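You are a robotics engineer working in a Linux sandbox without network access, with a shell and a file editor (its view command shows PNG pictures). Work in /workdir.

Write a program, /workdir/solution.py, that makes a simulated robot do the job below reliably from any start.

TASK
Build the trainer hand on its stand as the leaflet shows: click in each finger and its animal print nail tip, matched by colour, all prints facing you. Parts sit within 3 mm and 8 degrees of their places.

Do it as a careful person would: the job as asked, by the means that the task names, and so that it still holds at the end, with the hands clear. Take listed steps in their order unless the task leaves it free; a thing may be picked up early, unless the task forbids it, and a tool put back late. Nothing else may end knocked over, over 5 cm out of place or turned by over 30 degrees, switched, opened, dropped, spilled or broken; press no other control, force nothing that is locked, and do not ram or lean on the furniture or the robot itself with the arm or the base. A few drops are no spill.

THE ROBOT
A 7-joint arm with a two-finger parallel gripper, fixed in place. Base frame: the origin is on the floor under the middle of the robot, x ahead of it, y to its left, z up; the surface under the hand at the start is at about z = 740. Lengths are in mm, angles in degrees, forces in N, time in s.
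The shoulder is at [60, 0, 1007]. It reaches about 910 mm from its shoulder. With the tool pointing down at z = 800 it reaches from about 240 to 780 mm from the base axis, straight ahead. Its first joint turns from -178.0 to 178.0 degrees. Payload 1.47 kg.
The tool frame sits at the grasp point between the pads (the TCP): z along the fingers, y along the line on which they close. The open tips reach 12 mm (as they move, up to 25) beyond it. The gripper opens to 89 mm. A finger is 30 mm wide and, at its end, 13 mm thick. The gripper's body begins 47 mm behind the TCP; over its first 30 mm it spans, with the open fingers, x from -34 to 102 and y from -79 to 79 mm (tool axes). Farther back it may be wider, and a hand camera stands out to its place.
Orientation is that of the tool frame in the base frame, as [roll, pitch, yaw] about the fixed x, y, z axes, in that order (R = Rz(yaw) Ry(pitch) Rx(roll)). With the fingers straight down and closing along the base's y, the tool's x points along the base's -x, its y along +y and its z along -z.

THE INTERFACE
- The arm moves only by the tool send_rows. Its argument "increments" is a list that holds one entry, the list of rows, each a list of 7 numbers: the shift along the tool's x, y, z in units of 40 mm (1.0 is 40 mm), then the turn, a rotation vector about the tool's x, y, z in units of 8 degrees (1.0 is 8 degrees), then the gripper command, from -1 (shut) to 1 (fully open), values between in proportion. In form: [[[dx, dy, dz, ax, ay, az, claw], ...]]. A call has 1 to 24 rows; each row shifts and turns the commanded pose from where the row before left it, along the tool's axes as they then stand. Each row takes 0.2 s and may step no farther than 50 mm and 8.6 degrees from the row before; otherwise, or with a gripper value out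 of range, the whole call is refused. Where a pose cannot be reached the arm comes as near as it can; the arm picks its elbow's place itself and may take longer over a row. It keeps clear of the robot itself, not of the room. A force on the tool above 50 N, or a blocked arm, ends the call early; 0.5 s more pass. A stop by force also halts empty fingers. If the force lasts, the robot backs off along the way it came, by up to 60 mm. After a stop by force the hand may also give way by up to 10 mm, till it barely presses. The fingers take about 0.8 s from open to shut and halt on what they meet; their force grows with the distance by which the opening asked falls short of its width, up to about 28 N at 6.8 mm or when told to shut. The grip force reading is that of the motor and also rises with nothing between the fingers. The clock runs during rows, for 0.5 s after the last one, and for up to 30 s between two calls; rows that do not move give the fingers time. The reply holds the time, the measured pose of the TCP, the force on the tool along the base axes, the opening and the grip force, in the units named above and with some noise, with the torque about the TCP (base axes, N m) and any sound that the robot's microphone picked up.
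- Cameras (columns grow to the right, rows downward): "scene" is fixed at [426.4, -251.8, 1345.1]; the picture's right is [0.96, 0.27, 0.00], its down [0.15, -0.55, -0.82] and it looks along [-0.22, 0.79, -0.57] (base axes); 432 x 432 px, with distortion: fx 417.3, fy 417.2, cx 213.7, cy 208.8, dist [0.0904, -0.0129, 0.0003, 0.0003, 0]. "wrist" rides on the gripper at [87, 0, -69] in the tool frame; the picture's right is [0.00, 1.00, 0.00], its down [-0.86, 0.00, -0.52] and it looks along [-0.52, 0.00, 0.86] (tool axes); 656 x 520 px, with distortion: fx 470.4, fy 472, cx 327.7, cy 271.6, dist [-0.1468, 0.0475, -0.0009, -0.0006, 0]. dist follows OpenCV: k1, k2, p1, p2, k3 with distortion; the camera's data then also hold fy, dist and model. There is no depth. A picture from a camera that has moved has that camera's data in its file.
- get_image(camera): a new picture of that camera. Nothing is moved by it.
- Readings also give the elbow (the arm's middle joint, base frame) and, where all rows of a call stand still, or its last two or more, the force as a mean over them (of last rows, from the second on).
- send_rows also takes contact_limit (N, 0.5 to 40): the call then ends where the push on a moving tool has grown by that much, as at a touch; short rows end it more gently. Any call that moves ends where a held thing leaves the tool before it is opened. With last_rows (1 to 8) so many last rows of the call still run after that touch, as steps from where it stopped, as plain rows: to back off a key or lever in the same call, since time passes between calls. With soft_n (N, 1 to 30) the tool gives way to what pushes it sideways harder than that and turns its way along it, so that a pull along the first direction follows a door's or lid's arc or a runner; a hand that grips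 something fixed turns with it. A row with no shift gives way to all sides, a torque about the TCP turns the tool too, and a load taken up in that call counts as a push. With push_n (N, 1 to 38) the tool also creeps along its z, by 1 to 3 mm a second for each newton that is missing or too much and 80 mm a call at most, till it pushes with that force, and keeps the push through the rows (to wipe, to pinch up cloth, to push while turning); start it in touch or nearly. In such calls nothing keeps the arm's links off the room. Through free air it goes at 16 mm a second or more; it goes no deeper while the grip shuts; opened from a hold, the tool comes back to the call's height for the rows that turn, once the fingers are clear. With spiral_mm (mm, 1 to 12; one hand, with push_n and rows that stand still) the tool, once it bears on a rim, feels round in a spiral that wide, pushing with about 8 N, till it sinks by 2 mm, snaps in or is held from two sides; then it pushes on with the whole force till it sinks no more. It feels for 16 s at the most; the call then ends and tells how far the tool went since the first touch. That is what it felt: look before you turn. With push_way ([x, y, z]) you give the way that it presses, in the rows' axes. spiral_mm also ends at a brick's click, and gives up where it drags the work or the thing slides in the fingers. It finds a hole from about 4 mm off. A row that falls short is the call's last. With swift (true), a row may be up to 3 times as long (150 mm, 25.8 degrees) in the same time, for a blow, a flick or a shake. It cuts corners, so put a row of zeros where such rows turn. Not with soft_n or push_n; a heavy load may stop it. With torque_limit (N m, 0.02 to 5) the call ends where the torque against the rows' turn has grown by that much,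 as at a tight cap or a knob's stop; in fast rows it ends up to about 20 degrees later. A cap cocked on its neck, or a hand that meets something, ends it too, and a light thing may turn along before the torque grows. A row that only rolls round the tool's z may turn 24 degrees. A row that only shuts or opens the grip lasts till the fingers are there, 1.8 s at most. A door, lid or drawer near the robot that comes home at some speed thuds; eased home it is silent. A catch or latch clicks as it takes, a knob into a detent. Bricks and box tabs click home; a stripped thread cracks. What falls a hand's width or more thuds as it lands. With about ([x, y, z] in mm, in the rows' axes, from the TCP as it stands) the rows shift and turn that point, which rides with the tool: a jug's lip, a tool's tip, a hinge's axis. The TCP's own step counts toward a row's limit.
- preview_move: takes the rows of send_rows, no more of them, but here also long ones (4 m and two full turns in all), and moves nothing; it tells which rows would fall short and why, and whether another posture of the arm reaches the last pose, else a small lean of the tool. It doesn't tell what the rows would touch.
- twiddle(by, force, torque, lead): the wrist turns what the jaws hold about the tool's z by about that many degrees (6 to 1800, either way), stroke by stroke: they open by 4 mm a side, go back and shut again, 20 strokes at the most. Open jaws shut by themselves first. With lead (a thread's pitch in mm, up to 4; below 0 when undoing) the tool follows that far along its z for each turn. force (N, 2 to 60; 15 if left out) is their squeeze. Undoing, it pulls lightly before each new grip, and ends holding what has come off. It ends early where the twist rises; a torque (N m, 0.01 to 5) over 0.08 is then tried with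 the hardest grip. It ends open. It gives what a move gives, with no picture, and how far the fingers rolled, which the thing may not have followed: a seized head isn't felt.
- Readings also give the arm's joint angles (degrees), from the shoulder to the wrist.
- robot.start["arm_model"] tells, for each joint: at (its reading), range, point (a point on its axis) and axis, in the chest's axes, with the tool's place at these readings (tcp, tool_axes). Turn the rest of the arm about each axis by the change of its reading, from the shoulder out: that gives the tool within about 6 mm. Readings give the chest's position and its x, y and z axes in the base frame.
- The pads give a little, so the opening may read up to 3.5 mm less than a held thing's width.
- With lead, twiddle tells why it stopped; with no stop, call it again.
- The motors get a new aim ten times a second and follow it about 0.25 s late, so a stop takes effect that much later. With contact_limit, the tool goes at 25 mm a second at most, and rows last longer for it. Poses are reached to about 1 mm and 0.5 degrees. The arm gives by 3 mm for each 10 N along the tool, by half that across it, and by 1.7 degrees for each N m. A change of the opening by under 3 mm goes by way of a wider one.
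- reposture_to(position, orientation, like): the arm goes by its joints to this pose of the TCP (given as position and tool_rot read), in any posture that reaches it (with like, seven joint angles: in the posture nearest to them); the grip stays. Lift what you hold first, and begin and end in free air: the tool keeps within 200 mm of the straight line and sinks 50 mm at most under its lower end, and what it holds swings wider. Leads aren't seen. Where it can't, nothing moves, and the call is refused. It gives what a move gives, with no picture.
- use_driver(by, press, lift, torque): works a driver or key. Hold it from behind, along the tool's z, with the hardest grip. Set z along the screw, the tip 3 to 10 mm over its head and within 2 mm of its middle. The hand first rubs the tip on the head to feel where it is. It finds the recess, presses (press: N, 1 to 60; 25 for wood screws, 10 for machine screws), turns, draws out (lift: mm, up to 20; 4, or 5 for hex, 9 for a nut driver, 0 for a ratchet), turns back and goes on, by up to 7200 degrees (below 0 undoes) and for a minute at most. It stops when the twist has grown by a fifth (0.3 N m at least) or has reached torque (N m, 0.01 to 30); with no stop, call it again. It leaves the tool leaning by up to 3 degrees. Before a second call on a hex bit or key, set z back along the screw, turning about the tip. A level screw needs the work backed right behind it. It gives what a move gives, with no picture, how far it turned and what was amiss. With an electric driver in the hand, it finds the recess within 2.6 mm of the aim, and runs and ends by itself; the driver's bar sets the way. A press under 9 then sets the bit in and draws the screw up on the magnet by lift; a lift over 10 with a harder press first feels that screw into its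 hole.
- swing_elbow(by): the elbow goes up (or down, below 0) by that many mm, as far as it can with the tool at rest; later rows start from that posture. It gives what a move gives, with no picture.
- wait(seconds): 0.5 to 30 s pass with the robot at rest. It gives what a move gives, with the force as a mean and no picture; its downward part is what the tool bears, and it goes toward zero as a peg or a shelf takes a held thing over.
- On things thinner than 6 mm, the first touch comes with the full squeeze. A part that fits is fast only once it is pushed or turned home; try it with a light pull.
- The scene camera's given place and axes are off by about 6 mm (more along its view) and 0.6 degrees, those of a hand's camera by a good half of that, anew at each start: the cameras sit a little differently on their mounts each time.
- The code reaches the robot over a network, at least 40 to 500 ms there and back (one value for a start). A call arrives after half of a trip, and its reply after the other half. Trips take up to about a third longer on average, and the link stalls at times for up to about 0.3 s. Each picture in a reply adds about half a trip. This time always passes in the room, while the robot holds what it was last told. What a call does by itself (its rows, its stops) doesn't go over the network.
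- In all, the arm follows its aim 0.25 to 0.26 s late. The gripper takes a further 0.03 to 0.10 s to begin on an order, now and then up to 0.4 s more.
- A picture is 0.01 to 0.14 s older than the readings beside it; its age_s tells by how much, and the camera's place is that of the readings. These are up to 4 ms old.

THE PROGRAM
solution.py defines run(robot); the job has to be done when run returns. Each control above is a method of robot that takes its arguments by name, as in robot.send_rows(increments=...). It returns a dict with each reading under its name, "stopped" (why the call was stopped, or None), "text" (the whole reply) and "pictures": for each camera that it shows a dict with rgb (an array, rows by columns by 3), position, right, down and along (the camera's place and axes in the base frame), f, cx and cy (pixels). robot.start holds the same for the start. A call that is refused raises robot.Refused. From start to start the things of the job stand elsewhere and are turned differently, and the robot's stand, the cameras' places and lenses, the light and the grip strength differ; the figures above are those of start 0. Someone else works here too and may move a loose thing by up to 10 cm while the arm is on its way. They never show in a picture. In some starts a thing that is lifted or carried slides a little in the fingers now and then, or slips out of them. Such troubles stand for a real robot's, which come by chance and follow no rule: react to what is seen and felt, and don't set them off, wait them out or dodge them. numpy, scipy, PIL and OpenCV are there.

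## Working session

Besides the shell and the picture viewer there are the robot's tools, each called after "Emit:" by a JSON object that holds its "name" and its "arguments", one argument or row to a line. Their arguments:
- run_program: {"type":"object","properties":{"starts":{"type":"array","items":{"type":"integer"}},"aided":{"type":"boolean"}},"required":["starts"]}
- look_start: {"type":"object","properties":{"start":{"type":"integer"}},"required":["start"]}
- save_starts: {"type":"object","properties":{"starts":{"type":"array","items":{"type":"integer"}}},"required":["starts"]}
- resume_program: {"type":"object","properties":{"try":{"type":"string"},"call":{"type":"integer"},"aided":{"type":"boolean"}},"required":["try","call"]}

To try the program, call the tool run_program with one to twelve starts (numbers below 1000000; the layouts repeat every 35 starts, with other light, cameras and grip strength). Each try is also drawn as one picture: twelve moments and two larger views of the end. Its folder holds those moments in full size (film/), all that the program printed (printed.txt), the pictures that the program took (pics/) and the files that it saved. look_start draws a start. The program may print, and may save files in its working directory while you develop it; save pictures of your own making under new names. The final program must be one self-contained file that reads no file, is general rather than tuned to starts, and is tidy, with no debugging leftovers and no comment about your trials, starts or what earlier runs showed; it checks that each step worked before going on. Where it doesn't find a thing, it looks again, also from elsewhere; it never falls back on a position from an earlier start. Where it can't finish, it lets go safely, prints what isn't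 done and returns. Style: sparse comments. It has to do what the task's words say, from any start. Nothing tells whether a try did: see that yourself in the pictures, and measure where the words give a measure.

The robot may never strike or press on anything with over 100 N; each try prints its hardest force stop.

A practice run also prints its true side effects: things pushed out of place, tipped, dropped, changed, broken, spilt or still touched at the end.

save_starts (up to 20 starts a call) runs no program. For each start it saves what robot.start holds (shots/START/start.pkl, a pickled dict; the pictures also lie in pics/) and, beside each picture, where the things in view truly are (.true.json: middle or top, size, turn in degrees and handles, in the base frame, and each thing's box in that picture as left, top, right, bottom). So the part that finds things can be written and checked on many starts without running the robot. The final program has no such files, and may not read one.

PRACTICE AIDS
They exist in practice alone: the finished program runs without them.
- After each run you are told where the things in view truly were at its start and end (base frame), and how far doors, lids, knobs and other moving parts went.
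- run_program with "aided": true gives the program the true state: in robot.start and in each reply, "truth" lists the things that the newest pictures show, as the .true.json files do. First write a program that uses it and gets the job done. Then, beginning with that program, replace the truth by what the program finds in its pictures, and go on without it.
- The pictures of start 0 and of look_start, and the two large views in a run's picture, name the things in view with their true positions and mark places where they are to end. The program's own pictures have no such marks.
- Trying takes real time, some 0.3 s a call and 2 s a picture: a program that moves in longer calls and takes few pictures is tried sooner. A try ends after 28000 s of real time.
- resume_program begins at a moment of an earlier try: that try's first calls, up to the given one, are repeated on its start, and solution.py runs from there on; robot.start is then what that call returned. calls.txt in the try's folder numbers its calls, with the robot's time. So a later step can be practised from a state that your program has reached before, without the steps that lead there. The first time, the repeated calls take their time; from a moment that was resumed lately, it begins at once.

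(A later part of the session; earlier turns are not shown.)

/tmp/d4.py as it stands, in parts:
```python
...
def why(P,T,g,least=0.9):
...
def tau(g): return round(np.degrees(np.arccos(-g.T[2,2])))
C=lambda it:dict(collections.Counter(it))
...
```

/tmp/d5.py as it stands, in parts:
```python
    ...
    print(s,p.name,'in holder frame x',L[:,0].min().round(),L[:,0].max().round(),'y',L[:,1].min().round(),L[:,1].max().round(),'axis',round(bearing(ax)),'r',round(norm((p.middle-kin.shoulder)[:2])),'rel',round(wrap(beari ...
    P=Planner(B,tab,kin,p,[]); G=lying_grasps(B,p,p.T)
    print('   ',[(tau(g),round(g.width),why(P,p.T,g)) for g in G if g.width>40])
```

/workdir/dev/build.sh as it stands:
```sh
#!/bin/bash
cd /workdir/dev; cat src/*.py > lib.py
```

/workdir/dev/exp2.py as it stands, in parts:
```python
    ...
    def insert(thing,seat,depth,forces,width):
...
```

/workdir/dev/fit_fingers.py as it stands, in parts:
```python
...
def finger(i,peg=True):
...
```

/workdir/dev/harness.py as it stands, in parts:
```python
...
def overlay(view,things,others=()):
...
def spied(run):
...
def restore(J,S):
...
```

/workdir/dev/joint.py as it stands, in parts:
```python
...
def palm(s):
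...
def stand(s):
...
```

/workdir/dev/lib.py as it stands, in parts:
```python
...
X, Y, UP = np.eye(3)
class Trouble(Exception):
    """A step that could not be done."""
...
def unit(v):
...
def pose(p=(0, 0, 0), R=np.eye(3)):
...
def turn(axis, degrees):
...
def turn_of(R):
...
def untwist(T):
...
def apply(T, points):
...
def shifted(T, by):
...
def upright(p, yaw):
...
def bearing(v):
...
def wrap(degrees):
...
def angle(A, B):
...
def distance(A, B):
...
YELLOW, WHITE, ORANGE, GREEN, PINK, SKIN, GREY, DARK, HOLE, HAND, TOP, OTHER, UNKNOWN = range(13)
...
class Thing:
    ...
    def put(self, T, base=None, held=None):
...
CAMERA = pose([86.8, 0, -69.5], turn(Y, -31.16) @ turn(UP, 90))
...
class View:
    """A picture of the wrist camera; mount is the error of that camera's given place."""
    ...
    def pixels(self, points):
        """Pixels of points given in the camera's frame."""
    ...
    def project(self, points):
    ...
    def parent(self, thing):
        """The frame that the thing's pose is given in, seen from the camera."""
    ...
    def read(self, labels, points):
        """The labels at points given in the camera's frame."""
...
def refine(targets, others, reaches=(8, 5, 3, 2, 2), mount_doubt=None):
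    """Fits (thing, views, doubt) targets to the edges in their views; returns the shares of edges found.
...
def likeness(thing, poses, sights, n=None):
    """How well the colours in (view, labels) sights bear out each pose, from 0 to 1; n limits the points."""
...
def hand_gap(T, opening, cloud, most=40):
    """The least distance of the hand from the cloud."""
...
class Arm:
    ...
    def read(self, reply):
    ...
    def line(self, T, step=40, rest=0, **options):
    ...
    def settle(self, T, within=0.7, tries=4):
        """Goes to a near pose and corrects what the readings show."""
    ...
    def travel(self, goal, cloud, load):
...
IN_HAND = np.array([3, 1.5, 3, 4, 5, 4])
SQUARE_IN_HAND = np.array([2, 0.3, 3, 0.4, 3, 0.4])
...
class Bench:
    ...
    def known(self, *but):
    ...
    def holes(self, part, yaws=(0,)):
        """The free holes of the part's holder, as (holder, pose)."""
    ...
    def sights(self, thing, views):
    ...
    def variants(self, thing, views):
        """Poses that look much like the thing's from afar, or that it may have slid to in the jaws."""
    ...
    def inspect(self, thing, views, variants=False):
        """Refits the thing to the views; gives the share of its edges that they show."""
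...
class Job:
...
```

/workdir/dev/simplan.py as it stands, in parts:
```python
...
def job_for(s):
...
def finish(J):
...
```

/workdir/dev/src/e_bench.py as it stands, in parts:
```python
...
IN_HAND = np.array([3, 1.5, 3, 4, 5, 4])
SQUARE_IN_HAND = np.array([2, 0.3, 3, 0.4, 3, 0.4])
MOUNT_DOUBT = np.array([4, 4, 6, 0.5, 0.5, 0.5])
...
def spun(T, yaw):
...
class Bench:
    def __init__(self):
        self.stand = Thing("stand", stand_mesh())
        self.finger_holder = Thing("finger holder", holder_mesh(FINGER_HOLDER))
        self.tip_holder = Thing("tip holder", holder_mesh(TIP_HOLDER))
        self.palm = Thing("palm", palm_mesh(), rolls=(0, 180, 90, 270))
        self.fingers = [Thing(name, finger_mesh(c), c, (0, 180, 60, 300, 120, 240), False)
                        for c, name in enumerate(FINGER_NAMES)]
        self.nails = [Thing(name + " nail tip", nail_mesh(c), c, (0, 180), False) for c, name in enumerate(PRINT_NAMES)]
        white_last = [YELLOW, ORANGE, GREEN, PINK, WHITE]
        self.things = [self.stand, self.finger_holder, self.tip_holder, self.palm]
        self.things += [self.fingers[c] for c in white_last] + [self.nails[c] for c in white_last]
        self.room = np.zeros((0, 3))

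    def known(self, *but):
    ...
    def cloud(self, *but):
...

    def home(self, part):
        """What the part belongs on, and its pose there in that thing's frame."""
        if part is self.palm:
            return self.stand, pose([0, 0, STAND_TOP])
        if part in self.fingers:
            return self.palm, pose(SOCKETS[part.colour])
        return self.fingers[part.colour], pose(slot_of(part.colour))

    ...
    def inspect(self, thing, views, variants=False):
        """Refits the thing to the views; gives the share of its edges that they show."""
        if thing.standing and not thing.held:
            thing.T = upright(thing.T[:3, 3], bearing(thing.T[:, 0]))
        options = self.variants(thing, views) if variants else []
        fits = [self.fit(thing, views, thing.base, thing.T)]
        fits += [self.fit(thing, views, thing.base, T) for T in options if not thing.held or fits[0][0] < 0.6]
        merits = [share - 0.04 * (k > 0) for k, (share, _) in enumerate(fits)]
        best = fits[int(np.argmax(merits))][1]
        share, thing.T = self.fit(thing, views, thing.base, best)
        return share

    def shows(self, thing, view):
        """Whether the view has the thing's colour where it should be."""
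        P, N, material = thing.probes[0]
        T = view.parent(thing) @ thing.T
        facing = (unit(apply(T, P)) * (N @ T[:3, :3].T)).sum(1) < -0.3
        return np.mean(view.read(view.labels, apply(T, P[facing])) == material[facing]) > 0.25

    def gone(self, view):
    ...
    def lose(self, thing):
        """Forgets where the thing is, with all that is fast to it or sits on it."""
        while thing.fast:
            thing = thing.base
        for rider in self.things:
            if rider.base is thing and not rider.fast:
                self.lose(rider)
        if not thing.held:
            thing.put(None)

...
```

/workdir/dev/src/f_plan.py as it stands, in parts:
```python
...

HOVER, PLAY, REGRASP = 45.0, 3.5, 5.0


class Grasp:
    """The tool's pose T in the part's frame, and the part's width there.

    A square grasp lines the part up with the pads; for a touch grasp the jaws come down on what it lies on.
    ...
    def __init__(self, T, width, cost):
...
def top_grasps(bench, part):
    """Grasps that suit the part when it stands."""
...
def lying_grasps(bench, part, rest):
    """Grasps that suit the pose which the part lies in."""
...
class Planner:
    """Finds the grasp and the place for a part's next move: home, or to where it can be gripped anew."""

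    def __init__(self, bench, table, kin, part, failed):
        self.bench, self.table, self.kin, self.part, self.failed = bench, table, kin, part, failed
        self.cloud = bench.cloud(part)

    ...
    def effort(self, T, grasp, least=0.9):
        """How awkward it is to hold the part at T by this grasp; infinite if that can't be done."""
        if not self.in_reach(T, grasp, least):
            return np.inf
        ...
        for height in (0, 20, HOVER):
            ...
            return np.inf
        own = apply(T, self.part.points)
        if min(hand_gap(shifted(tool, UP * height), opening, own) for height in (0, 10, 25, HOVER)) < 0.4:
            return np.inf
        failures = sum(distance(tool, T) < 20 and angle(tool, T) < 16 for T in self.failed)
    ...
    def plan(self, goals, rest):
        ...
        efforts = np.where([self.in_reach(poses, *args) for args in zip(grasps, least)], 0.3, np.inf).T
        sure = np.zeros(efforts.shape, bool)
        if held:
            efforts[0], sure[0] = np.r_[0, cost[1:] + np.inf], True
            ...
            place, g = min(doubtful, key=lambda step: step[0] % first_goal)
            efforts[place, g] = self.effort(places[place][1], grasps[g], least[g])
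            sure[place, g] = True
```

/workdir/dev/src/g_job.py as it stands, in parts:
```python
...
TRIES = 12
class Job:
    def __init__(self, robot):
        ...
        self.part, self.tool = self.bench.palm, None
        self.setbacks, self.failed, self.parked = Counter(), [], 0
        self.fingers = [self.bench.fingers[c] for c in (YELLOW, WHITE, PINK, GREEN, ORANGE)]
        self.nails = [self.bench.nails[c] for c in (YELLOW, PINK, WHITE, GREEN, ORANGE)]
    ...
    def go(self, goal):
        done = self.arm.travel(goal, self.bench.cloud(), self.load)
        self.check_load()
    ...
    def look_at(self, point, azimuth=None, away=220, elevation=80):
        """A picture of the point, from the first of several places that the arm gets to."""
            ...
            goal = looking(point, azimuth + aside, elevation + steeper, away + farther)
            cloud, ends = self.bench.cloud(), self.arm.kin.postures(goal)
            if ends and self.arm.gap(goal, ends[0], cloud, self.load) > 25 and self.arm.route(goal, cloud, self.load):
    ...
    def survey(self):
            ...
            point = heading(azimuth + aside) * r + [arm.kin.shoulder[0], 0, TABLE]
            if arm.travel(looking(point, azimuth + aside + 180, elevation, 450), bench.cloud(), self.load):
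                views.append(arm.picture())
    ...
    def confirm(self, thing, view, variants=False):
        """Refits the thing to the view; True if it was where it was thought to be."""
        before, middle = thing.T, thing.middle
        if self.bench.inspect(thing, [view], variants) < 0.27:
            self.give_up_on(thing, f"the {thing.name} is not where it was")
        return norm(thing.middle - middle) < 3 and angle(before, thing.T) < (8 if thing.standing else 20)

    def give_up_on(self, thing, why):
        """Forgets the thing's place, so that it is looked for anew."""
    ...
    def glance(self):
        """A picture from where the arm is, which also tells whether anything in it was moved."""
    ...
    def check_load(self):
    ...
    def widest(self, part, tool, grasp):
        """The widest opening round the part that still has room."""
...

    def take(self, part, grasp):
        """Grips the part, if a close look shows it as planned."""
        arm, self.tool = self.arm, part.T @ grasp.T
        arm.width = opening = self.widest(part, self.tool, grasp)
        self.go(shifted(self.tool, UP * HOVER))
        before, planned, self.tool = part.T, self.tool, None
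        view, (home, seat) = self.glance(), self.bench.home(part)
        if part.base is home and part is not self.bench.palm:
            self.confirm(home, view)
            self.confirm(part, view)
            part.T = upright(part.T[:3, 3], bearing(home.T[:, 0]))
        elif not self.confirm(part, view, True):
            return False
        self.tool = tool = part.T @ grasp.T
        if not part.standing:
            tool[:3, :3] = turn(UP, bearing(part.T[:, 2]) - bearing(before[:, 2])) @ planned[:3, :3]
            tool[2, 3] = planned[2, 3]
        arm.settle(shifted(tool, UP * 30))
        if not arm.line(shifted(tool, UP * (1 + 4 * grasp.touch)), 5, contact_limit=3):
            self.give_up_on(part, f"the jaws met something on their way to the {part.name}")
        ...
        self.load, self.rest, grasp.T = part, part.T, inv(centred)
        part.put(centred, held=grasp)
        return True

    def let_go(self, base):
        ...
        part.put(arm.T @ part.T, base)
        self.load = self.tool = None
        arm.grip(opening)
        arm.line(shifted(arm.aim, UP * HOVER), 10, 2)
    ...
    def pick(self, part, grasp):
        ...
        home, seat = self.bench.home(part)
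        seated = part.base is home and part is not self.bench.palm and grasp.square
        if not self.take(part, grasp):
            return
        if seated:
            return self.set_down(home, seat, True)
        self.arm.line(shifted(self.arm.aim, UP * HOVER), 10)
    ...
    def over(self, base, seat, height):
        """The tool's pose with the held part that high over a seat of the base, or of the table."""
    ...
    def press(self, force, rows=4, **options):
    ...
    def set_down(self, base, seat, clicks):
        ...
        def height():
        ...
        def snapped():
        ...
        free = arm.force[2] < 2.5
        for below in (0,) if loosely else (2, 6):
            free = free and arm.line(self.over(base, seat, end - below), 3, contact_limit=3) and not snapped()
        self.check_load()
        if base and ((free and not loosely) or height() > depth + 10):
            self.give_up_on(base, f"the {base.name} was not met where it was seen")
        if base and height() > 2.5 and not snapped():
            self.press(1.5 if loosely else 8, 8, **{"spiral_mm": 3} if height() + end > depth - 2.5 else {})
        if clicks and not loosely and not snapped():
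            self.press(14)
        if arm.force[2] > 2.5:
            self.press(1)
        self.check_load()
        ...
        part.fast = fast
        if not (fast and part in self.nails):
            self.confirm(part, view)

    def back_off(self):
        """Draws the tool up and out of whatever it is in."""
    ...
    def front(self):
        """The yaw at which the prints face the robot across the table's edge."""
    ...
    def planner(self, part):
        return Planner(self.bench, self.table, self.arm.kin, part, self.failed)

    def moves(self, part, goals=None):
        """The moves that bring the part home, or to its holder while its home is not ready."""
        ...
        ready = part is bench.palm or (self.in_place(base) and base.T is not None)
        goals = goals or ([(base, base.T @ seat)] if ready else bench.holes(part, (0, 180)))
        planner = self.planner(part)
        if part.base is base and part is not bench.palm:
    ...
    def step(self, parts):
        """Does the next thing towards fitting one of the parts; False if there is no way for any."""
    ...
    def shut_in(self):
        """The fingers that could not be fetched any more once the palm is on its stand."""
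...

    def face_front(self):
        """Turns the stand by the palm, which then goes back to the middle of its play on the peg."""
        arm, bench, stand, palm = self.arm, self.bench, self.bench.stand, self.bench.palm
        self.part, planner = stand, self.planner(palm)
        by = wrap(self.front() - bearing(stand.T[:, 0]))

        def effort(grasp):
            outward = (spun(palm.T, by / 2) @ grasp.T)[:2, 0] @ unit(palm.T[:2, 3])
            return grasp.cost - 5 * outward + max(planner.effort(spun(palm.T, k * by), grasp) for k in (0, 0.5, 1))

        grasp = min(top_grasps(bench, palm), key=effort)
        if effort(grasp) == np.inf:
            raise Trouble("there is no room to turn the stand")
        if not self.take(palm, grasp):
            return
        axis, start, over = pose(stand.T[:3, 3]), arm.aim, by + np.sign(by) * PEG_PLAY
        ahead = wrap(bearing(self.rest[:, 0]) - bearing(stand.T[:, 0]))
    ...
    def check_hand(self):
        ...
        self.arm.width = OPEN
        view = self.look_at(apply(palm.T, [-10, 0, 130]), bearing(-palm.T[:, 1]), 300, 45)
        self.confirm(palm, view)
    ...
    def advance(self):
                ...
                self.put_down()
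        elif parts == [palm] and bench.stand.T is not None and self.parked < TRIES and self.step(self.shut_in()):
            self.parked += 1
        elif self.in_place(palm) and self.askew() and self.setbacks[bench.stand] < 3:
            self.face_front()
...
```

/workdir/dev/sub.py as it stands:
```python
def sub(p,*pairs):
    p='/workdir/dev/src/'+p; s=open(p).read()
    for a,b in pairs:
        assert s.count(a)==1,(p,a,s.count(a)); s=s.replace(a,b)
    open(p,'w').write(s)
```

```bash
cd /workdir/dev; cat > /tmp/h1.py <<'E'
from harness import *
import lib
def load(run,call):
    L=spied(run); r=Rb(); r.start=L[0][2]; J=Job(r); restore(J,pickle.load(open(f'/workdir/runs/{run}/state{call}.pkl','rb')))
    k=next(i for i in range(call+1,len(L)) if L[i][0]=='get_image'); o=next(L[i][2]['opening'] for i in range(k,0,-1) if 'opening' in L[i][2])
    return J,View(L[k][2]['pictures']['wrist'],o,J.arm.mount,J.arm.tint),L
class Rb: pass
def crop(view,things,others,t):
    im=overlay(view,things,others); c=np.clip(view.pixels(apply(view.parent(t),t.middle))*2,[260,260],[1052,780]).astype(int)
    return im[c[1]-260:c[1]+260,c[0]-260:c[0]+260][::-1,::-1,::-1]
if __name__=='__main__':
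    J,v,L=load('018_start8',371); B,p=J.bench,J.load; T0=p.T; ims=[]
    print(untwist(T0))
    for d in (SQUARE_IN_HAND,np.array([2,1,3,2,3,1.]),IN_HAND):
        out=[]
        for T in [T0]+B.variants(p,[v]):
            p.T=T; s=refine([(p,[v],d)],B.known(),(10,6,3,2,2))[0]; out.append((s,likeness(p,p.T[None],B.sights(p,[v]))[0],p.T)); 
        p.T=T0
        for s,l,T in out: print('%.2f %.2f'%(s,l),apply(T,p.mesh.middle)-p.middle,turn_of(T@inv(T0)))
        print()
        p.T=max(out,key=lambda o:o[0]+.3*o[1])[2]; ims.append(crop(v,[p],B.known(),p)); p.T=T0
    cv2.imwrite('/tmp/m.jpg',np.hstack(ims))
E
/tmp/py /tmp/h1.py
```

```text
[   1.69   -3.29   77.93   -0.61 -179.68   -0.56]
0.38 0.00 [ 0.42 -0.04  1.56] [ 0.06 -1.1   0.02]
0.29 0.00 [ 5.79 -0.    1.33] [0.12 9.57 0.02]
0.40 0.00 [-4.88  0.09  1.44] [  0.13 -10.42   0.04]
0.29 0.00 [11.1   0.08 -0.02] [ 0.08 20.36  0.02]
0.39 0.01 [-11.15   0.13  -0.48] [  0.11 -22.58   0.07]
0.35 0.00 [-0.57  0.03  3.  ] [ 0.06 -0.06  0.01]
0.26 0.01 [ 4.95 -0.03  2.29] [ 0.03 10.19  0.  ]
0.44 0.00 [-5.55  0.1   2.82] [ 0.08 -9.1   0.03]
0.27 0.00 [10.53  0.    0.89] [ 0.04 21.53 -0.  ]
0.40 0.00 [-11.97   0.11   1.3 ] [  0.07 -21.02   0.04]
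0.36 0.00 [-1.35  0.05  4.17] [ 0.    0.9  -0.02]
0.10 0.00 [ 5.56 -0.05  7.1 ] [ 0.02  9.52 -0.  ]
0.25 0.00 [-4.56  0.09  8.85] [  0.07 -10.46   0.02]
0.19 0.01 [ 9.74 -0.07  2.93] [-0.01 21.47 -0.  ]
0.19 0.00 [-11.1    0.08   6.57] [  0.07 -22.1    0.03]

0.72 0.07 [ 0.44 -1.2   1.86] [ 2.05 -0.31  0.12]
0.38 0.01 [ 5.33 -1.25  1.38] [2.78 8.19 0.2 ]
0.42 0.01 [-4.58  0.01  1.18] [  0.4  -10.38   0.17]
0.27 0.01 [10.85 -0.55 -0.12] [ 1.04 19.82  0.27]
0.38 0.01 [-10.94   0.1   -0.55] [  0.41 -22.41  -0.05]
0.72 0.07 [-0.38 -1.18  3.01] [ 2.07  0.46 -0.05]
0.37 0.01 [ 3.83 -1.28  3.13] [1.99 9.47 0.25]
0.40 0.00 [-5.45 -0.03  2.55] [ 0.3  -9.38  0.15]
0.29 0.01 [ 9.68 -0.57  1.37] [ 1.51 20.44  0.26]
0.37 0.01 [-11.92  -0.12   1.2 ] [  0.43 -21.12   0.17]
0.67 0.07 [-1.4  -1.13  4.41] [ 2.17  1.3  -0.18]
0.20 0.01 [ 4.69 -1.15  6.2 ] [0.88 9.67 0.05]
0.40 0.01 [-2.72 -0.92 10.17] [ 0.84 -5.94 -0.13]
0.26 0.00 [10.04 -1.19  4.83] [ 0.81 21.83  0.12]
0.16 0.00 [-11.48   0.03   6.13] [  0.17 -21.69   0.12]

0.72 0.08 [ 0.42 -1.19  1.89] [ 2.4  -0.43  0.36]
0.36 0.01 [ 5.54 -1.35  0.94] [ 3.17  7.61 -0.28]
0.44 0.01 [-4.18 -0.13  0.48] [  0.76 -10.99   0.21]
0.29 0.00 [10.46 -0.55 -0.19] [ 1.5  17.31  1.11]
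0.36 0.01 [-10.95  -0.58  -0.76] [  0.85 -22.65   1.84]
0.70 0.07 [-0.95 -1.15  3.78] [ 2.4   0.89 -0.33]
0.41 0.01 [ 3.53 -1.19  3.62] [ 2.53  9.67 -0.66]
0.35 0.01 [-5.52 -0.85  3.32] [ 2.31 -8.39 -0.22]
0.32 0.01 [10.01 -1.43  1.28] [ 3.14 21.43 -0.25]
0.48 0.00 [-12.13  -0.53   1.51] [  0.65 -20.88   1.98]
0.69 0.07 [-1.86 -1.15  5.04] [ 2.36  1.75 -0.48]
0.26 0.01 [ 3.18 -1.07  6.12] [ 2.76 12.07 -0.17]
0.48 0.03 [-1.64 -1.31  8.97] [ 3.22 -5.26  0.08]
0.28 0.00 [ 9.86 -1.25  5.05] [ 1.02 21.71  0.3 ]
0.21 0.01 [-10.91  -0.62   6.56] [  2.09 -23.17   0.51]
```

```bash
cd /workdir; /tmp/lg 018_start14 | grep -B14 -A12 TROUBLE | cut -c1-200; echo; /tmp/lg 018_start5 | grep -B10 -A8 "did not go in" | cut -c1-200;  /tmp/lg 018_start5 | grep -n -A60 "CHECK_HAND" | grep -v "see#" | cut -c1-150 | head -40; ls runs/018_start5/pics | tail -25 | tr '\n' ' '
```

```text
 cl3 dz0.4 217s p[487.2, 403.1, 769.9] o16.6 {}
 cl3 dz4.4 218s p[487.2, 403.1, 769.9] o16.6 {stop2 the force on the tool chang'
 see#20 little 0.85 d[0.1 -0.5 -0.2] r[-1.7 1.5 3.4] 
 plan little ['palm t45 w18 c0'] 1.5s
TAKE little @221s call 113
 see#21 little 0.82 d[-0.1 0.2 -0.3] r[-0.3 0 3.5] 
 cl3 dz-0.1 228s p[485.6, 402.1, 771.2] o37.8 {}
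 {} dz0.7 232s p[485.3, 401.6, 771.0] o17.1 {}
PLACE little palm @233s call 121
 see#22 little 0.66 d[0.3 -1.7 -0.2] r[3.5 -1.8 3.2] held
 see#23 palm 0.60 d[-0.7 -0.6 0.2] r[0 -0.7 -0.3] 
 cl3 dz-0.1 244s p[375.0, 384.4, 932.9] o16.9 {}
 cl3 dz6.4 251s p[375.0, 383.8, 926.4] o16.9 {stop4 the force on the tool chang'
 {'push_n': 1.5} dz0.3 253s p[374.5, 384.7, 926.7] o16.9 {}
 !! TROUBLE the little did not go in 253s p[374.5, 384.7, 926.7] o16.9 {}
PLACE little @255s call 135
 see#24 little 0.74 d[0.5 0.1 -1.1] r[-0.6 1.4 -1.5] held
 cl3 dz-0.2 264s p[480.7, 393.8, 776.7] o16.9 {}
 cl3 dz0.8 269s p[480.5, 394.0, 771.7] o16.9 {}
 cl3 dz4.4 270s p[480.9, 393.6, 771.3] o16.9 {stop2 the force on the tool chang'
 see#25 little 0.87 d[-0.3 0.2 -0.2] r[1.7 0.7 4.0] 
 plan little ['palm t33 w18 c0'] 1.0s
TAKE little @273s call 148
 see#26 little 0.86 d[0.1 0 0.3] r[0.5 -0.4 -0.8] 
 cl3 dz-0.3 280s p[483.1, 390.1, 768.6] o37.6 {}
 {} dz-0.2 282s p[483.2, 390, 767.7] o16.7 {}
PLACE little palm @284s call 155

 cl3 dz0.5 581s p[347.1, 609.2, 844.6] o30.3 {}
 {} dz0.4 583s p[347.2, 609.1, 843.5] o10.3 {}
PLACE middle palm @585s call 309
 see#40 middle 0.66 d[-1.6 0.2 1.7] r[-0.3 0.3 -0.1] held
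 see#41 palm 0.53 d[-1.0 -0.6 -0.1] r[-0.6 -0.4 0.2] 
 cl3 dz-0.7 592s p[321.9, 285.2, 983.0] o10.3 {}
 cl3 dz13.7 594s p[321.6, 285.9, 978.4] o10.3 {stop4 the force on the tool chang'
 {'push_n': 8, 'spiral_mm': 3} dz-2.2 612s p[318.7, 286.8, 976.2] o10.8 {'the tool went since the first touch': '[-2.9, 0.8, -2.0]'}
 {'push_n': 14} dz0 613s p[319.6, 287.8, 976.2] o10.8 {}
 {'push_n': 1} dz-0.1 615s p[317.6, 286.1, 976.1] o10.8 {}
 !! TROUBLE the middle did not go in 615s p[317.6, 286.1, 976.1] o10.8 {}
PLACE middle palm @617s call 320
 see#42 middle 0.64 d[-0.1 -0.8 -2.9] r[-0.1 -0.6 0] held
 see#43 palm 0.49 d[0 -0.2 0.1] r[0 -0.1 1.0] 
 cl3 dz-0.6 624s p[321.8, 285.6, 980.3] o10.8 {}
 cl3 dz13.2 627s p[321.8, 285.4, 975.1] o10.8 {stop3 the force on the tool chang'
 {'push_n': 8, 'spiral_mm': 3} dz-11.8 630s p[323.1, 286.4, 963.3] o10.8 {stop8 it sank and bears again, or , 'the tool went since the first touch': '[0, 0.4, -0.7]', 'he
 {'push_n': 1} dz0 631s p[323.3, 286.5, 963.3] o10.8 {}
 see#44 middle 0.87 d[0.5 0.2 -0.2] r[0.3 0.6 0.8] 
274:CHECK_HAND @812s call 449
276- !! TROUBLE the zebraN does not show in its place 817s p[402.5, 358.3, 1052.5] o88.6 {}
277-SURVEY @817s call 452
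283- locate zebraN False
284- locate zebraN False
285- plan zebraN [] 0s
286-SURVEY @836s call 466
292- locate zebraN False
293- locate zebraN ('[840 99 742]', -55, '[01 -1.00 01]', None)
294- plan zebraN [] 0.1s
295-SURVEY @866s call 480
300- plan zebraN [] 0.1s
301-SURVEY @888s call 492
306- plan zebraN [] 0.1s
307-SURVEY @904s call 503
312- plan zebraN [] 0.1s
313-SURVEY @919s call 514
318- plan zebraN [] 0.1s
319-SURVEY @934s call 525
324:CHECK_HAND @949s call 536
326- !! TROUBLE the leopardN does not show in its place 954s p[408.8, 353.3, 1052.1] o88.6 {}
327-SURVEY @954s call 538
333- locate leopardN False
334- locate leopardN ('[280 325 885]', -48, '[02 01 1.00]', 'thumb')
335- plan leopardN ['thumb t0 w3 c0'] 0.2s
336-TAKE leopardN @974s call 552
339- !! TROUBLE the leopardN is not where it was 981s p[278.9, 323.8, 963.7] o10 {}
340-SURVEY @984s call 558
346- locate leopardN False
347- locate leopardN False
348- plan leopardN [] 0s
349-SURVEY @1007s call 573
355- locate leopardN False
356- locate leopardN ('[856 92 742]', 152, '[00 -1.00 01]', None)
357- plan leopardN [] 0.1s
358-SURVEY @1029s call 587
363- plan leopardN [] 0.1s
364-SURVEY @1047s call 599
369- plan leopardN [] 0.1s
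370-SURVEY @1063s call 610
657_wrist.png 659_wrist.json 659_wrist.png 662_wrist.json 662_wrist.png 664_wrist.json 664_wrist.png 666_wrist.json 666_wrist.png 668_wrist.json 668_wrist.png 670_wrist.json 670_wrist.png 673_wrist.json 673_wrist.png 675_wrist.json 675_wrist.png 677_wrist.json 677_wrist.png 679_wrist.json 679_wrist.png 681_wrist.json 681_wrist.png 684_wrist.json 684_wrist.png 
```

```bash
cd /workdir/dev; cat > /tmp/h2.py <<'E'
import sys; sys.path.insert(0,'/tmp')
from h1 import *
ims=[]
for run,call in (('018_start5',449),('018_start5',536),('018_start14',None),('018_start8',655)):
    import glob
    if call is None: call=max(int(f.split('state')[-1][:-4]) for f in glob.glob(f'/workdir/runs/{run}/state*.pkl'))
    J,v,L=load(run,call); B=J.bench; print(B.inspect(B.palm,[v]))
    out=[]
    for t in B.fingers+B.nails:
        if not t.fast: continue
        P,N,m=t.probes[0]; T=v.parent(t)@t.T; f=(unit(apply(T,P))*(N@T[:3,:3].T)).sum(1)<-.3
        lab=v.read(v.labels,apply(T,P[f])); out.append((t.name[:5],round(float(np.mean(lab==m[f])),2)))
    print(out)
    im=overlay(v,[t for t in B.nails if t.fast],B.known()); c=(v.project(apply(B.palm.T,[-10,0,150]))*2).astype(int)
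    pal=np.array([[255,255,0],[255,255,255],[255,128,0],[0,255,0],[255,0,255],[200,150,120],[128,128,128],[40,40,60],[0,0,0],[0,0,0],[100,160,100],[0,0,255],[255,0,0]],np.uint8)
    lb=cv2.resize(pal[v.labels],None,fx=2,fy=2,interpolation=0)
    ims.append(np.vstack([a[c[1]-180:c[1]+180,c[0]-200:c[0]+200][::-1,::-1,::-1] for a in (im,lb)]))
cv2.imwrite('/tmp/m.jpg',np.hstack(ims))
E
/tmp/py /tmp/h2.py
```

```text
0.7287234042553191
[('thumb', 0.89), ('index', 0.96), ('middl', 0.95), ('ring ', 0.92), ('littl', 0.99), ('leopa', 0.28), ('zebra', 0.17), ('tiger', 0.3), ('snake', 0.34), ('cheet', 0.37)]
0.7727272727272727
[('thumb', 0.89), ('index', 0.93), ('middl', 0.93), ('ring ', 0.89), ('littl', 0.99), ('leopa', 0.22), ('tiger', 0.28), ('snake', 0.31), ('cheet', 0.36)]
0.6453900709219859
[('thumb', 0.86), ('index', 0.86), ('middl', 0.95), ('ring ', 0.97), ('littl', 0.9), ('leopa', 0.27), ('zebra', 0.28), ('tiger', 0.42), ('snake', 0.3), ('cheet', 0.36)]
0.7659574468085106
[('thumb', 0.92), ('middl', 1.0), ('ring ', 0.95), ('littl', 0.97), ('leopa', 0.28), ('tiger', 0.49), ('snake', 0.36), ('cheet', 0.45)]
```

View /tmp/m.jpg

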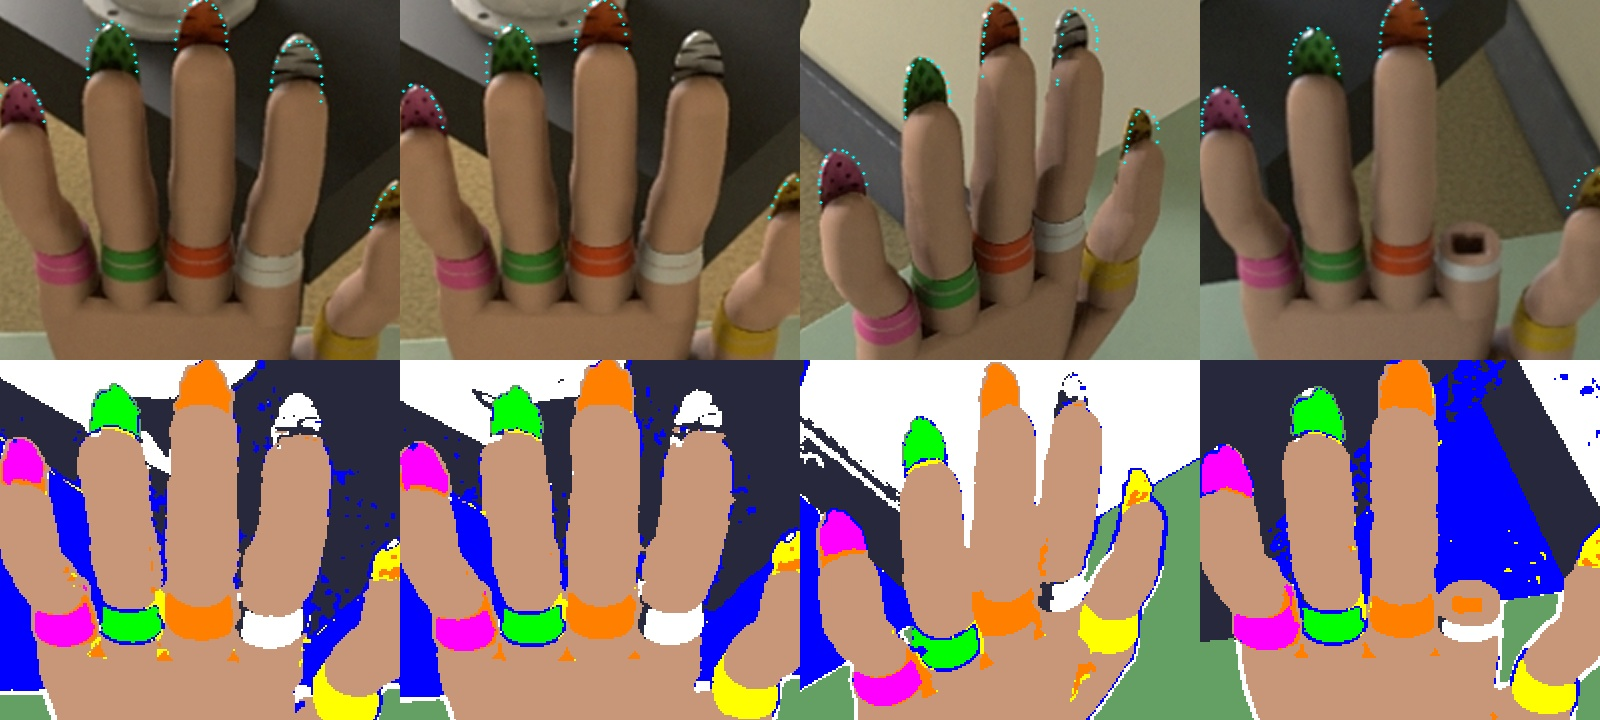

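```bash
cd /workdir; for r in 018_start14 018_start8 018_start5; do awk '/^PLACE|^TAKE|^PUT|^SURV|^FACE/{on=($0~/^PLACE/ && $0~/(palm @|holder @)/); if(on)h=$0} on&&/stopped|push_n/{if(h){print h;h=""} print}' runs/$r/out.txt | sed -E "s/'stopped': 'stopped in row [0-9]+: (.{0,12})[^']*'?/\1/; s/ +/ /g; s/p\[[^]]*\]//" | cut -c1-190; done
```

```text
PLACE index finger palm @167s call 79
 {'contact_limit': 3} dz5.2 177s  f[-1.3 0.1 0.4] m[-0.06, -0.13, -0.03] o10.3 {the force on, 'heard': 'snap'}
PLACE little finger palm @233s call 121
 {'contact_limit': 3} dz6.4 251s  f[ 1.3 -0.5 1.8] m[0.0, 0.05, 0.03] o16.9 {the force on}
 {'push_n': 1.5} dz0.3 253s  f[ 0.7 -0.8 1.6] m[-0.05, 0.0, 0.03] o16.9 {}
PLACE ring finger palm @340s call 192
 {'contact_limit': 3} dz1.8 350s  f[ 0.7 -1. 0.9] m[-0.04, -0.02, 0.02] o10.3 {the force on}
 {'push_n': 14} dz-1.1 352s  f[ 0.3 -2.4 10.2] m[-0.17, 0.07, 0.01] o10.3 {'heard': 'snap'}
 {'push_n': 1} dz-0.1 353s  f[ 1.1 -0.4 4. ] m[0.07, -0.11, -0.06] o10.3 {}
PLACE middle finger palm @373s call 214
 {'contact_limit': 3} dz2.2 384s  f[-0.2 0.8 0.3] m[0.09, 0.01, -0.01] o11.0 {the force on}
 {'push_n': 14} dz-1.1 385s  f[-1.3 -0.4 9.8] m[-0.11, 0.12, 0.01] o11.0 {'heard': 'snap'}
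 {'push_n': 1} dz0.1 387s  f[-0.2 0.8 4.2] m[0.19, -0.17, 0.02] o11.0 {}
PLACE ring finger finger holder @713s call 394
 !! TROUBLE the ring finger slipped out 717s  f[-3.3 -1.1 -3.6] m[0.05, -0.34, 0.05] o0.1 {'stopped': 'the held thing left the tool; the commanded pose is now the measured one', 'heard': 'th
PLACE ring finger finger holder @805s call 445
 {'contact_limit': 3} dz2.9 823s  f[-0.1 0.6 0.4] m[0.01, 0.0, -0.01] o16.9 {the force on}
PLACE ring finger palm @841s call 464
 {'contact_limit': 3} dz1.6 853s  f[ 1.1 0.1 -1.1] m[0.02, -0.16, -0.04] o11.1 {the force on, 'heard': 'snap'}
PLACE middle finger palm @870s call 484
 {'contact_limit': 3} dz13.9 882s  f[-0.4 0.6 0.1] m[0.04, 0.04, 0.02] o10.2 {the force on}
 {'push_n': 8, 'spiral_mm': 3} dz-12.6 885s  f[-0.9 1. 3.2] m[0.03, 0.01, -0.04] o10.2 {it sank and , 'the tool went since the first touch': '[0.3, 0.4, -0.7]', 'heard': 'snap'}
 {'push_n': 1} dz0.0 886s  f[-0.3 0.2 1.1] m[-0.08, -0.03, -0.01] o10.2 {}
PLACE index finger palm @422s call 210
 {'contact_limit': 3} dz1.4 432s  f[-0.8 -0.1 1.1] m[-0.1, -0.02, 0.0] o10.3 {the force on}
 {'push_n': 14} dz-1.1 434s  f[-1.1 -0.7 10.2] m[-0.08, 0.04, -0.03] o10.3 {'heard': 'snap'}
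 {'push_n': 1} dz0.0 435s  f[-0. 0.5 3.3] m[0.1, -0.01, 0.02] o10.3 {}
PLACE ring finger palm @552s call 287
 {'contact_limit': 3} dz2.4 566s  f[ 1. 0.2 -2.8] m[0.02, -0.1, -0.02] o10.9 {the force on, 'heard': 'snap'}
PLACE middle finger palm @585s call 309
 {'contact_limit': 3} dz13.7 594s  f[-0.2 -0.1 0.4] m[0.01, -0.01, -0.03] o10.3 {the force on}
 {'push_n': 8, 'spiral_mm': 3} dz-2.2 612s  f[0.5 0.1 7.6] m[-0.12, -0.07, -0.03] o10.8 {'the tool went since the first touch': '[-2.9, 0.8, -2.0]'}
 {'push_n': 14} dz0.0 613s  f[ 0.9 -1. 12.1] m[-0.07, -0.04, 0.03] o10.8 {}
 {'push_n': 1} dz-0.1 615s  f[0.6 0.8 4.2] m[0.05, -0.03, 0.0] o10.8 {}
PLACE middle finger palm @617s call 320
 {'contact_limit': 3} dz13.2 627s  f[ 0.6 -1. 0.2] m[0.0, -0.02, -0.01] o10.8 {the force on}
 {'push_n': 8, 'spiral_mm': 3} dz-11.8 630s  f[ 0.5 -0.8 3.1] m[0.02, 0.01, -0.04] o10.8 {it sank and , 'the tool went since the first touch': '[0.0, 0.4, -0.7]', 'heard': 'snap'}
 {'push_n': 1} dz0.0 631s  f[-0.2 -0.2 0.9] m[-0.08, 0.04, 0.0] o10.8 {}
```

```bash
cd /workdir/dev; cat > /tmp/e.py <<'E'
from sub import sub
sub('e_bench.py',
("SQUARE_IN_HAND = np.array([2, 0.3, 3, 0.4, 3, 0.4])","SQUARE_IN_HAND = np.array([2, 1.2, 3, 2, 3, 0.5])"),
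("        self.room = np.zeros((0, 3))\n","        self.room, self.ghosts = np.zeros((0, 3)), {}\n"),
("""    def home(self, part):""","""    def hazards(self):
        \"\"\"All that the arm keeps clear of: also the last places of things that have not been found again.\"\"\"
        return np.vstack([self.cloud()] + [cloud for thing, cloud in self.ghosts.items() if thing.T is None])

    def home(self, part):"""),
("""        merits = [share - 0.04 * (k > 0) for k, (share, _) in enumerate(fits)]
""","""        merits = [fits[0][0] + 0.04] + [share * (share > 0.5 or not thing.held) for share, _ in fits[1:]]
"""),
("""        while thing.fast:
            thing = thing.base
        for rider in self.things:""","""        self.ghosts.update({t: t.cloud for t in self.known() if not t.held})
        while thing.fast:
            thing = thing.base
        for rider in self.things:"""),
("""        return np.mean(view.read(view.labels, apply(T, P[facing])) == material[facing]) > 0.25
""","""        found = view.read(view.labels, apply(T, P[facing]))
        return np.mean((found == material[facing]) | ((found == DARK) & (thing.main == WHITE))) > 0.45
"""))
sub('f_plan.py',
("HOVER, PLAY, REGRASP = 45.0, 3.5, 5.0\n","HOVER, PLAY, REGRASP = 45.0, 3.5, 5.0\n\n\ndef alike(A, B):\n    return distance(A, B) < 8 and angle(A, B) < 13\n"),
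("""    def __init__(self, bench, table, kin, part, failed):
        self.bench, self.table, self.kin, self.part, self.failed = bench, table, kin, part, failed
""","""    def __init__(self, bench, table, arm, part, failed):
        self.bench, self.table, self.kin, self.part, self.failed = bench, table, arm.kin, part, failed
        self.below = shifted(arm.aim, -UP * HOVER)
"""),
("""        own = apply(T, self.part.points)
        if min(hand_gap(shifted(tool, UP * height), opening, own) for height in (0, 10, 25, HOVER)) < 0.4:
""","""        own = apply(T, self.part.points)
        if grasp is not self.part.held and min(hand_gap(shifted(tool, UP * z), opening, own) for z in (0, 10, 25, HOVER)) < 0.4:
"""),
("""        sure = np.zeros(efforts.shape, bool)
""","""        sure, bonus = np.zeros(efforts.shape, bool), np.zeros(efforts.shape)
        bonus[0] = [1.5 * alike(rest @ grasp.T, self.below) for grasp in grasps]
        efforts -= bonus
"""),
("grasps[g], least[g])","grasps[g], least[g]) - bonus[place, g]"))
sub('g_job.py',
("done = self.arm.travel(goal, self.bench.cloud(), self.load)","done = self.arm.travel(goal, self.bench.hazards(), self.load)"),
("cloud, ends = self.bench.cloud(), self.arm","cloud, ends = self.bench.hazards(), self.arm"),
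("elevation, 450), bench.cloud(), self.load)","elevation, 450), bench.hazards(), self.load)"),
("""        \"\"\"Refits the thing to the view; True if it was where it was thought to be.\"\"\"
        before, middle = thing.T, thing.middle
        if self.bench.inspect(thing, [view], variants) < 0.27:
            self.give_up_on(thing, f"the {thing.name} is not where it was")
        return norm(thing.middle - middle) < 3 and angle(before, thing.T) < (8 if thing.standing else 20)
""","""        \"\"\"Refits the thing to the view, which has to show it.\"\"\"
        if self.bench.inspect(thing, [view], variants) < 0.27:
            self.give_up_on(thing, f"the {thing.name} is not where it was")
"""),
("""    def take(self, part, grasp):
        \"\"\"Grips the part, if a close look shows it as planned.\"\"\"
        arm, self.tool = self.arm, part.T @ grasp.T
        arm.width = opening = self.widest(part, self.tool, grasp)
        self.go(shifted(self.tool, UP * HOVER))
        before, planned, self.tool = part.T, self.tool, None
        view, (home, seat) = self.glance(), self.bench.home(part)
        if part.base is home and part is not self.bench.palm:
            self.confirm(home, view)
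            self.confirm(part, view)
            part.T = upright(part.T[:3, 3], bearing(home.T[:, 0]))
        elif not self.confirm(part, view, True):
            return False
        self.tool = tool = part.T @ grasp.T
        if not part.standing:
            tool[:3, :3] = turn(UP, bearing(part.T[:, 2]) - bearing(before[:, 2])) @ planned[:3, :3]
            tool[2, 3] = planned[2, 3]
        arm.settle(shifted(tool, UP * 30))
""","""    def approach(self, part, grasp, choose):
        \"\"\"Goes over the part and looks closely, till the grasp then chosen is the one that the hand is over.\"\"\"
        home = self.bench.home(part)[0]
        for _ in range(4):
            self.tool = tool = part.T @ grasp.T
            self.arm.width = self.widest(part, tool, grasp)
            self.go(shifted(tool, UP * HOVER))
            self.tool, view = None, self.glance()
            if part.base is home and part is not self.bench.palm:
                self.confirm(home, view)
                self.confirm(part, view)
                part.T = upright(part.T[:3, 3], bearing(home.T[:, 0]))
            else:
                self.confirm(part, view, True)
            grasp, self.tool = choose(), tool
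            if grasp is None:
                break
            if alike(tool, part.T @ grasp.T):
                return grasp
        raise Trouble(f"a closer look shows no way to grip the {part.name}")

    def take(self, part, grasp, choose):
        arm, grasp = self.arm, self.approach(part, grasp, choose)
        self.tool = tool = part.T @ grasp.T
        arm.width = opening = self.widest(part, tool, grasp)
        arm.settle(shifted(tool, UP * 30))
"""),
("""        part.put(centred, held=grasp)
        return True
""","""        part.put(centred, held=grasp)
"""),
("""        seated = part.base is home and part is not self.bench.palm and grasp.square
        if not self.take(part, grasp):
            return
        if seated:
""","""        seated = part.base is home and part is not self.bench.palm
        self.take(part, grasp, lambda: next((move[0] for move in self.moves(part)), None))
        if seated:
"""),
("""        for below in (0,) if loosely else (2, 6):
            free = free and arm.line(self.over(base, seat, end - below), 3, contact_limit=3) and not snapped()
        self.check_load()
""","""        for below in (0,) if loosely else (2, 6):
            free = free and arm.line(self.over(base, seat, end - below), 3, contact_limit=3) and not snapped()
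        if loosely and not free:
            arm.line(self.over(base, seat, end), 1.5, contact_limit=8)
        self.check_load()
"""),
("""        if base and height() > 2.5 and not snapped():
            self.press(1.5 if loosely else 8, 8, **{"spiral_mm": 3} if height() + end > depth - 2.5 else {})
""","""        if base and height() > 2.5 and not (loosely or snapped()):
            self.press(8, 8, **{"spiral_mm": 3} if height() > depth - 2.5 else {})
"""),
("        if arm.force[2] > 2.5:\n","        if arm.force[2] > 2.5 and not loosely:\n"),
("""        if not (fast and part in self.nails):
            self.confirm(part, view)
""","""        if not (fast and part in self.nails):
            self.confirm(part, view, base is None)
"""),
("Planner(self.bench, self.table, self.arm.kin, part","Planner(self.bench, self.table, self.arm, part"),
("""        self.part, planner = stand, self.planner(palm)
        by = wrap(self.front() - bearing(stand.T[:, 0]))

        def effort(grasp):
            outward = (spun(palm.T, by / 2) @ grasp.T)[:2, 0] @ unit(palm.T[:2, 3])
            return grasp.cost - 5 * outward + max(planner.effort(spun(palm.T, k * by), grasp) for k in (0, 0.5, 1))

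        grasp = min(top_grasps(bench, palm), key=effort)
        if effort(grasp) == np.inf:
            raise Trouble("there is no room to turn the stand")
        if not self.take(palm, grasp):
            return
""","""        self.part, planner = stand, self.planner(palm)
        by = wrap(self.front() - bearing(stand.T[:, 0]))

        def effort(grasp):
            outward = (spun(palm.T, by / 2) @ grasp.T)[:2, 0] @ unit(palm.T[:2, 3])
            return grasp.cost - 5 * outward + max(planner.effort(spun(palm.T, k * by), grasp) for k in (0, 0.5, 1))

        grasp = min(top_grasps(bench, palm), key=effort)
        if effort(grasp) == np.inf:
            raise Trouble("there is no room to turn the stand")
        self.take(palm, grasp, lambda: grasp)
"""),
("bearing(-palm.T[:, 1]), 300, 45)","bearing(palm.T[:, 1]), 280, 45)"))
E
/tmp/py /tmp/e.py && ./build.sh; sed -i 's/Planner(B,tab,kin,p,\[\])/J.planner(p)/' /tmp/d4.py /tmp/d5.py; cat > /tmp/d6.py <<'E'
import sys; sys.path.insert(0,'/tmp')
from d4 import *
for s,c in [(4,0),(29,4)]:
    J=job_for(s); B,tab,kin=J.bench,J.table,J.arm.kin
    print({t.name[:8]:(t.middle[:2].round(),round(bearing(t.T[:,2 if not t.standing else 0]))) for t in B.things[:9]}, kin.shoulder)
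    p=B.fingers[c]
    for when in (0,1):
        P=J.planner(p); G=lying_grasps(B,p,p.T)
        print(s,p.name,len(G),'start',C(why(P,p.T,g) for g in G))
        print('   ',[(tau(g),round(g.width),why(P,p.T,g)) for g in G if why(P,p.T,g) not in('reach',)])
        if not when: print(finish(J))
for s in range(35):
    J=job_for(s); B=J.bench; B.stand.put(upright(B.stand.T[:3,3],J.front())); B.palm.put(B.stand.T@pose([0,0,18]),B.stand)
    got=[]; J.go=lambda g:got.append(g); J.arm.picture=lambda:0
    try: J.look_at(apply(B.palm.T,[-10,0,130]),bearing(B.palm.T[:,1]),280,45); c=got[0]@CAMERA; print(s,round(wrap(bearing(c[:,2])-bearing(B.palm.T[:,1]))),round(np.degrees(np.arcsin(-c[2,2]))),end=' | ')
    except Trouble: print(s,'none',end=' | ')
E
/tmp/py /tmp/d6.py
```

```text
{'stand': (array([265., 503.]), -104), 'finger h': (array([309., 650.]), -42), 'tip hold': (array([457., 364.]), -56), 'palm': (array([153., 617.]), 8), 'thumb': (array([304., 772.]), -46), 'middle f': (array([276., 680.]), -42), 'ring fin': (array([375., 590.]), -42), 'little f': (array([342., 706.]), -75), 'index fi': (array([447., 626.]), 118)} [  60.     0.  1007.2]
4 thumb 344 start {'reach': 334, 'hit middle f b7': 4, 'hit middle f b6': 3, 'hit middle f b4': 1, 'hit finger h b8': 1, 'low8': 1}
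    [(66, 23, 'hit middle f b7'), (56, 23, 'hit middle f b6'), (64, 23, 'hit middle f b7'), (54, 23, 'hit middle f b6'), (100, 65, 'hit middle f b7'), (101, 65, 'hit middle f b6'), (101, 65, 'hit middle f b4'), (100, 65, 'hit middle f b7'), (101, 65, 'hit finger h b8'), (101, 65, 'low8')]
in:S105/0 in:H35/1 li:S74/1 li:H36/1 ? FAIL thumb FAIL leopard nail tip
4 thumb 344 start {'reach': 334, 'links': 8, 'hit finger h b8': 1, 'low8': 1}
    [(66, 23, 'links'), (56, 23, 'links'), (64, 23, 'links'), (54, 23, 'links'), (100, 65, 'links'), (101, 65, 'links'), (101, 65, 'links'), (100, 65, 'links'), (101, 65, 'hit finger h b8'), (101, 65, 'low8')]
{'stand': (array([332., 462.]), -49), 'finger h': (array([430., 614.]), -45), 'tip hold': (array([523., 320.]), -32), 'palm': (array([207., 621.]), -36), 'thumb': (array([392., 337.]), 146), 'middle f': (array([399., 645.]), -45), 'ring fin': (array([494., 550.]), -45), 'little f': (array([433., 696.]), -102), 'index fi': (array([436., 519.]), 178)} [  60.2    0.  1007.1]
29 little finger 344 start {'hit finger h b1': 9, 'reach': 326, 'hit finger h b0': 1, 'hit middle f b5': 5, 'hit middle f b4': 1, 'hit middle f b6': 2}
    [(61, 18, 'hit finger h b1'), (55, 18, 'hit finger h b1'), (49, 18, 'hit finger h b1'), (43, 18, 'hit finger h b1'), (39, 18, 'hit finger h b1'), (35, 18, 'hit finger h b1'), (32, 18, 'hit finger h b1'), (29, 18, 'hit finger h b1'), (69, 19, 'hit finger h b1'), (69, 19, 'hit finger h b0'), (70, 20, 'hit middle f b5'), (59, 20, 'hit middle f b5'), (49, 19, 'hit middle f b5'), (70, 20, 'hit middle f b4'), (70, 20, 'hit middle f b6'), (59, 20, 'hit middle f b5'), (47, 20, 'hit middle f b5'), (70, 20, 'hit middle f b6')]
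in:S93/0 in:H39/1 in:.30/4 !0 mi:.15/3 th:S97/0 th:H53/1 !1 ? FAIL little finger FAIL cheetah nail tip
29 little finger 344 start {'hit finger h b1': 9, 'reach': 326, 'hit finger h b0': 1, 'links': 6, 'noposture': 2}
    [(61, 18, 'hit finger h b1'), (55, 18, 'hit finger h b1'), (49, 18, 'hit finger h b1'), (43, 18, 'hit finger h b1'), (39, 18, 'hit finger h b1'), (35, 18, 'hit finger h b1'), (32, 18, 'hit finger h b1'), (29, 18, 'hit finger h b1'), (69, 19, 'hit finger h b1'), (69, 19, 'hit finger h b0'), (70, 20, 'links'), (59, 20, 'links'), (49, 19, 'links'), (70, 20, 'links'), (70, 20, 'noposture'), (59, 20, 'links'), (47, 20, 'links'), (70, 20, 'noposture')]
0 0 45 | 1 0 45 | 2 0 45 | 3 0 45 | 4 0 45 | 5 0 45 | 6 0 45 | 7 0 45 | 8 0 45 | 9 0 45 | 10 0 45 | 11 0 45 | 12 0 45 | 13 0 45 | 14 0 45 | 15 0 45 | 16 0 45 | 17 0 45 | 18 0 45 | 19 0 45 | 20 0 45 | 21 0 45 | 22 0 45 | 23 0 45 | 24 0 45 | 25 0 45 | 26 0 45 | 27 0 45 | 28 0 45 | 29 0 45 | 30 0 45 | 31 0 45 | 32 0 45 | 33 0 45 | 34 0 45 | 
```

```bash
cd /workdir/dev; cat > /tmp/e.py <<'E'
from sub import sub
sub('g_job.py',
("        self.setbacks, self.failed, self.parked = Counter(), [], 0\n","        self.setbacks, self.failed, self.parked, self.errands = Counter(), [], 0, {}\n"),
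("""        goals = goals or ([(base, base.T @ seat)] if ready else bench.holes(part, (0, 180)))
""","""        goals = goals or self.errands.get(part) or ([(base, base.T @ seat)] if ready else bench.holes(part, (0, 180)))
"""),
("""    def face_front(self):""","""    def make_way(self, part):
        \"\"\"Sends a finger that stands in the part's way to another hole; False if that doesn't help.\"\"\"
        holder = self.bench.finger_holder
        for other in [finger for finger in self.fingers if finger.base is holder and finger is not part]:
            T = other.T
            for _, hole in self.bench.holes(other):
                other.T = hole
                helps, other.T = distance(hole, T) > 10 and self.moves(part), T
                if helps:
                    self.errands = {other: [(holder, hole), (holder, spun(hole, 180))]}
                    return self.step([other])
        return False

    def fetch_first(self):
        \"\"\"Does the next thing towards standing the shut-in fingers in their holder; False if there is none.\"\"\"
        self.errands, self.parked = {}, self.parked + 1
        return self.parked < 2 * TRIES and any(self.step([part]) or self.make_way(part) for part in self.shut_in())

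    def face_front(self):"""),
("""        elif parts == [palm] and bench.stand.T is not None and self.parked < TRIES and self.step(self.shut_in()):
            self.parked += 1
""","""        elif parts == [palm] and bench.stand.T is not None and self.fetch_first():
            pass
"""),
("""                self.tool = None
                self.back_off()""","""                self.tool, self.errands = None, {}
                self.back_off()"""))
E
/tmp/py /tmp/e.py && ./build.sh; (/tmp/py simplan.py 4 15 & /tmp/py simplan.py 29 18; wait)
```

```text
4 mi:H15/2 th:S64/1 th:H35/1 in:S105/0 in:H35/1 li:S74/1 li:H36/1 27s
29 mi:H15/3 li:S49/5 in:S93/0 in:H29/1 li:.32/0 !0 mi:.30/4 th:S97/0 th:H53/1 !1 37s
15 in:S129/1 in:H30/1 li:SE98/6 li:.31/0 !0 th:S130/0 th:H34/1 24s
18 in:S117/1 in:H39/1 li:S81/0 li:.29/0 !0 th:S97/0 th:H39/1 25s
```

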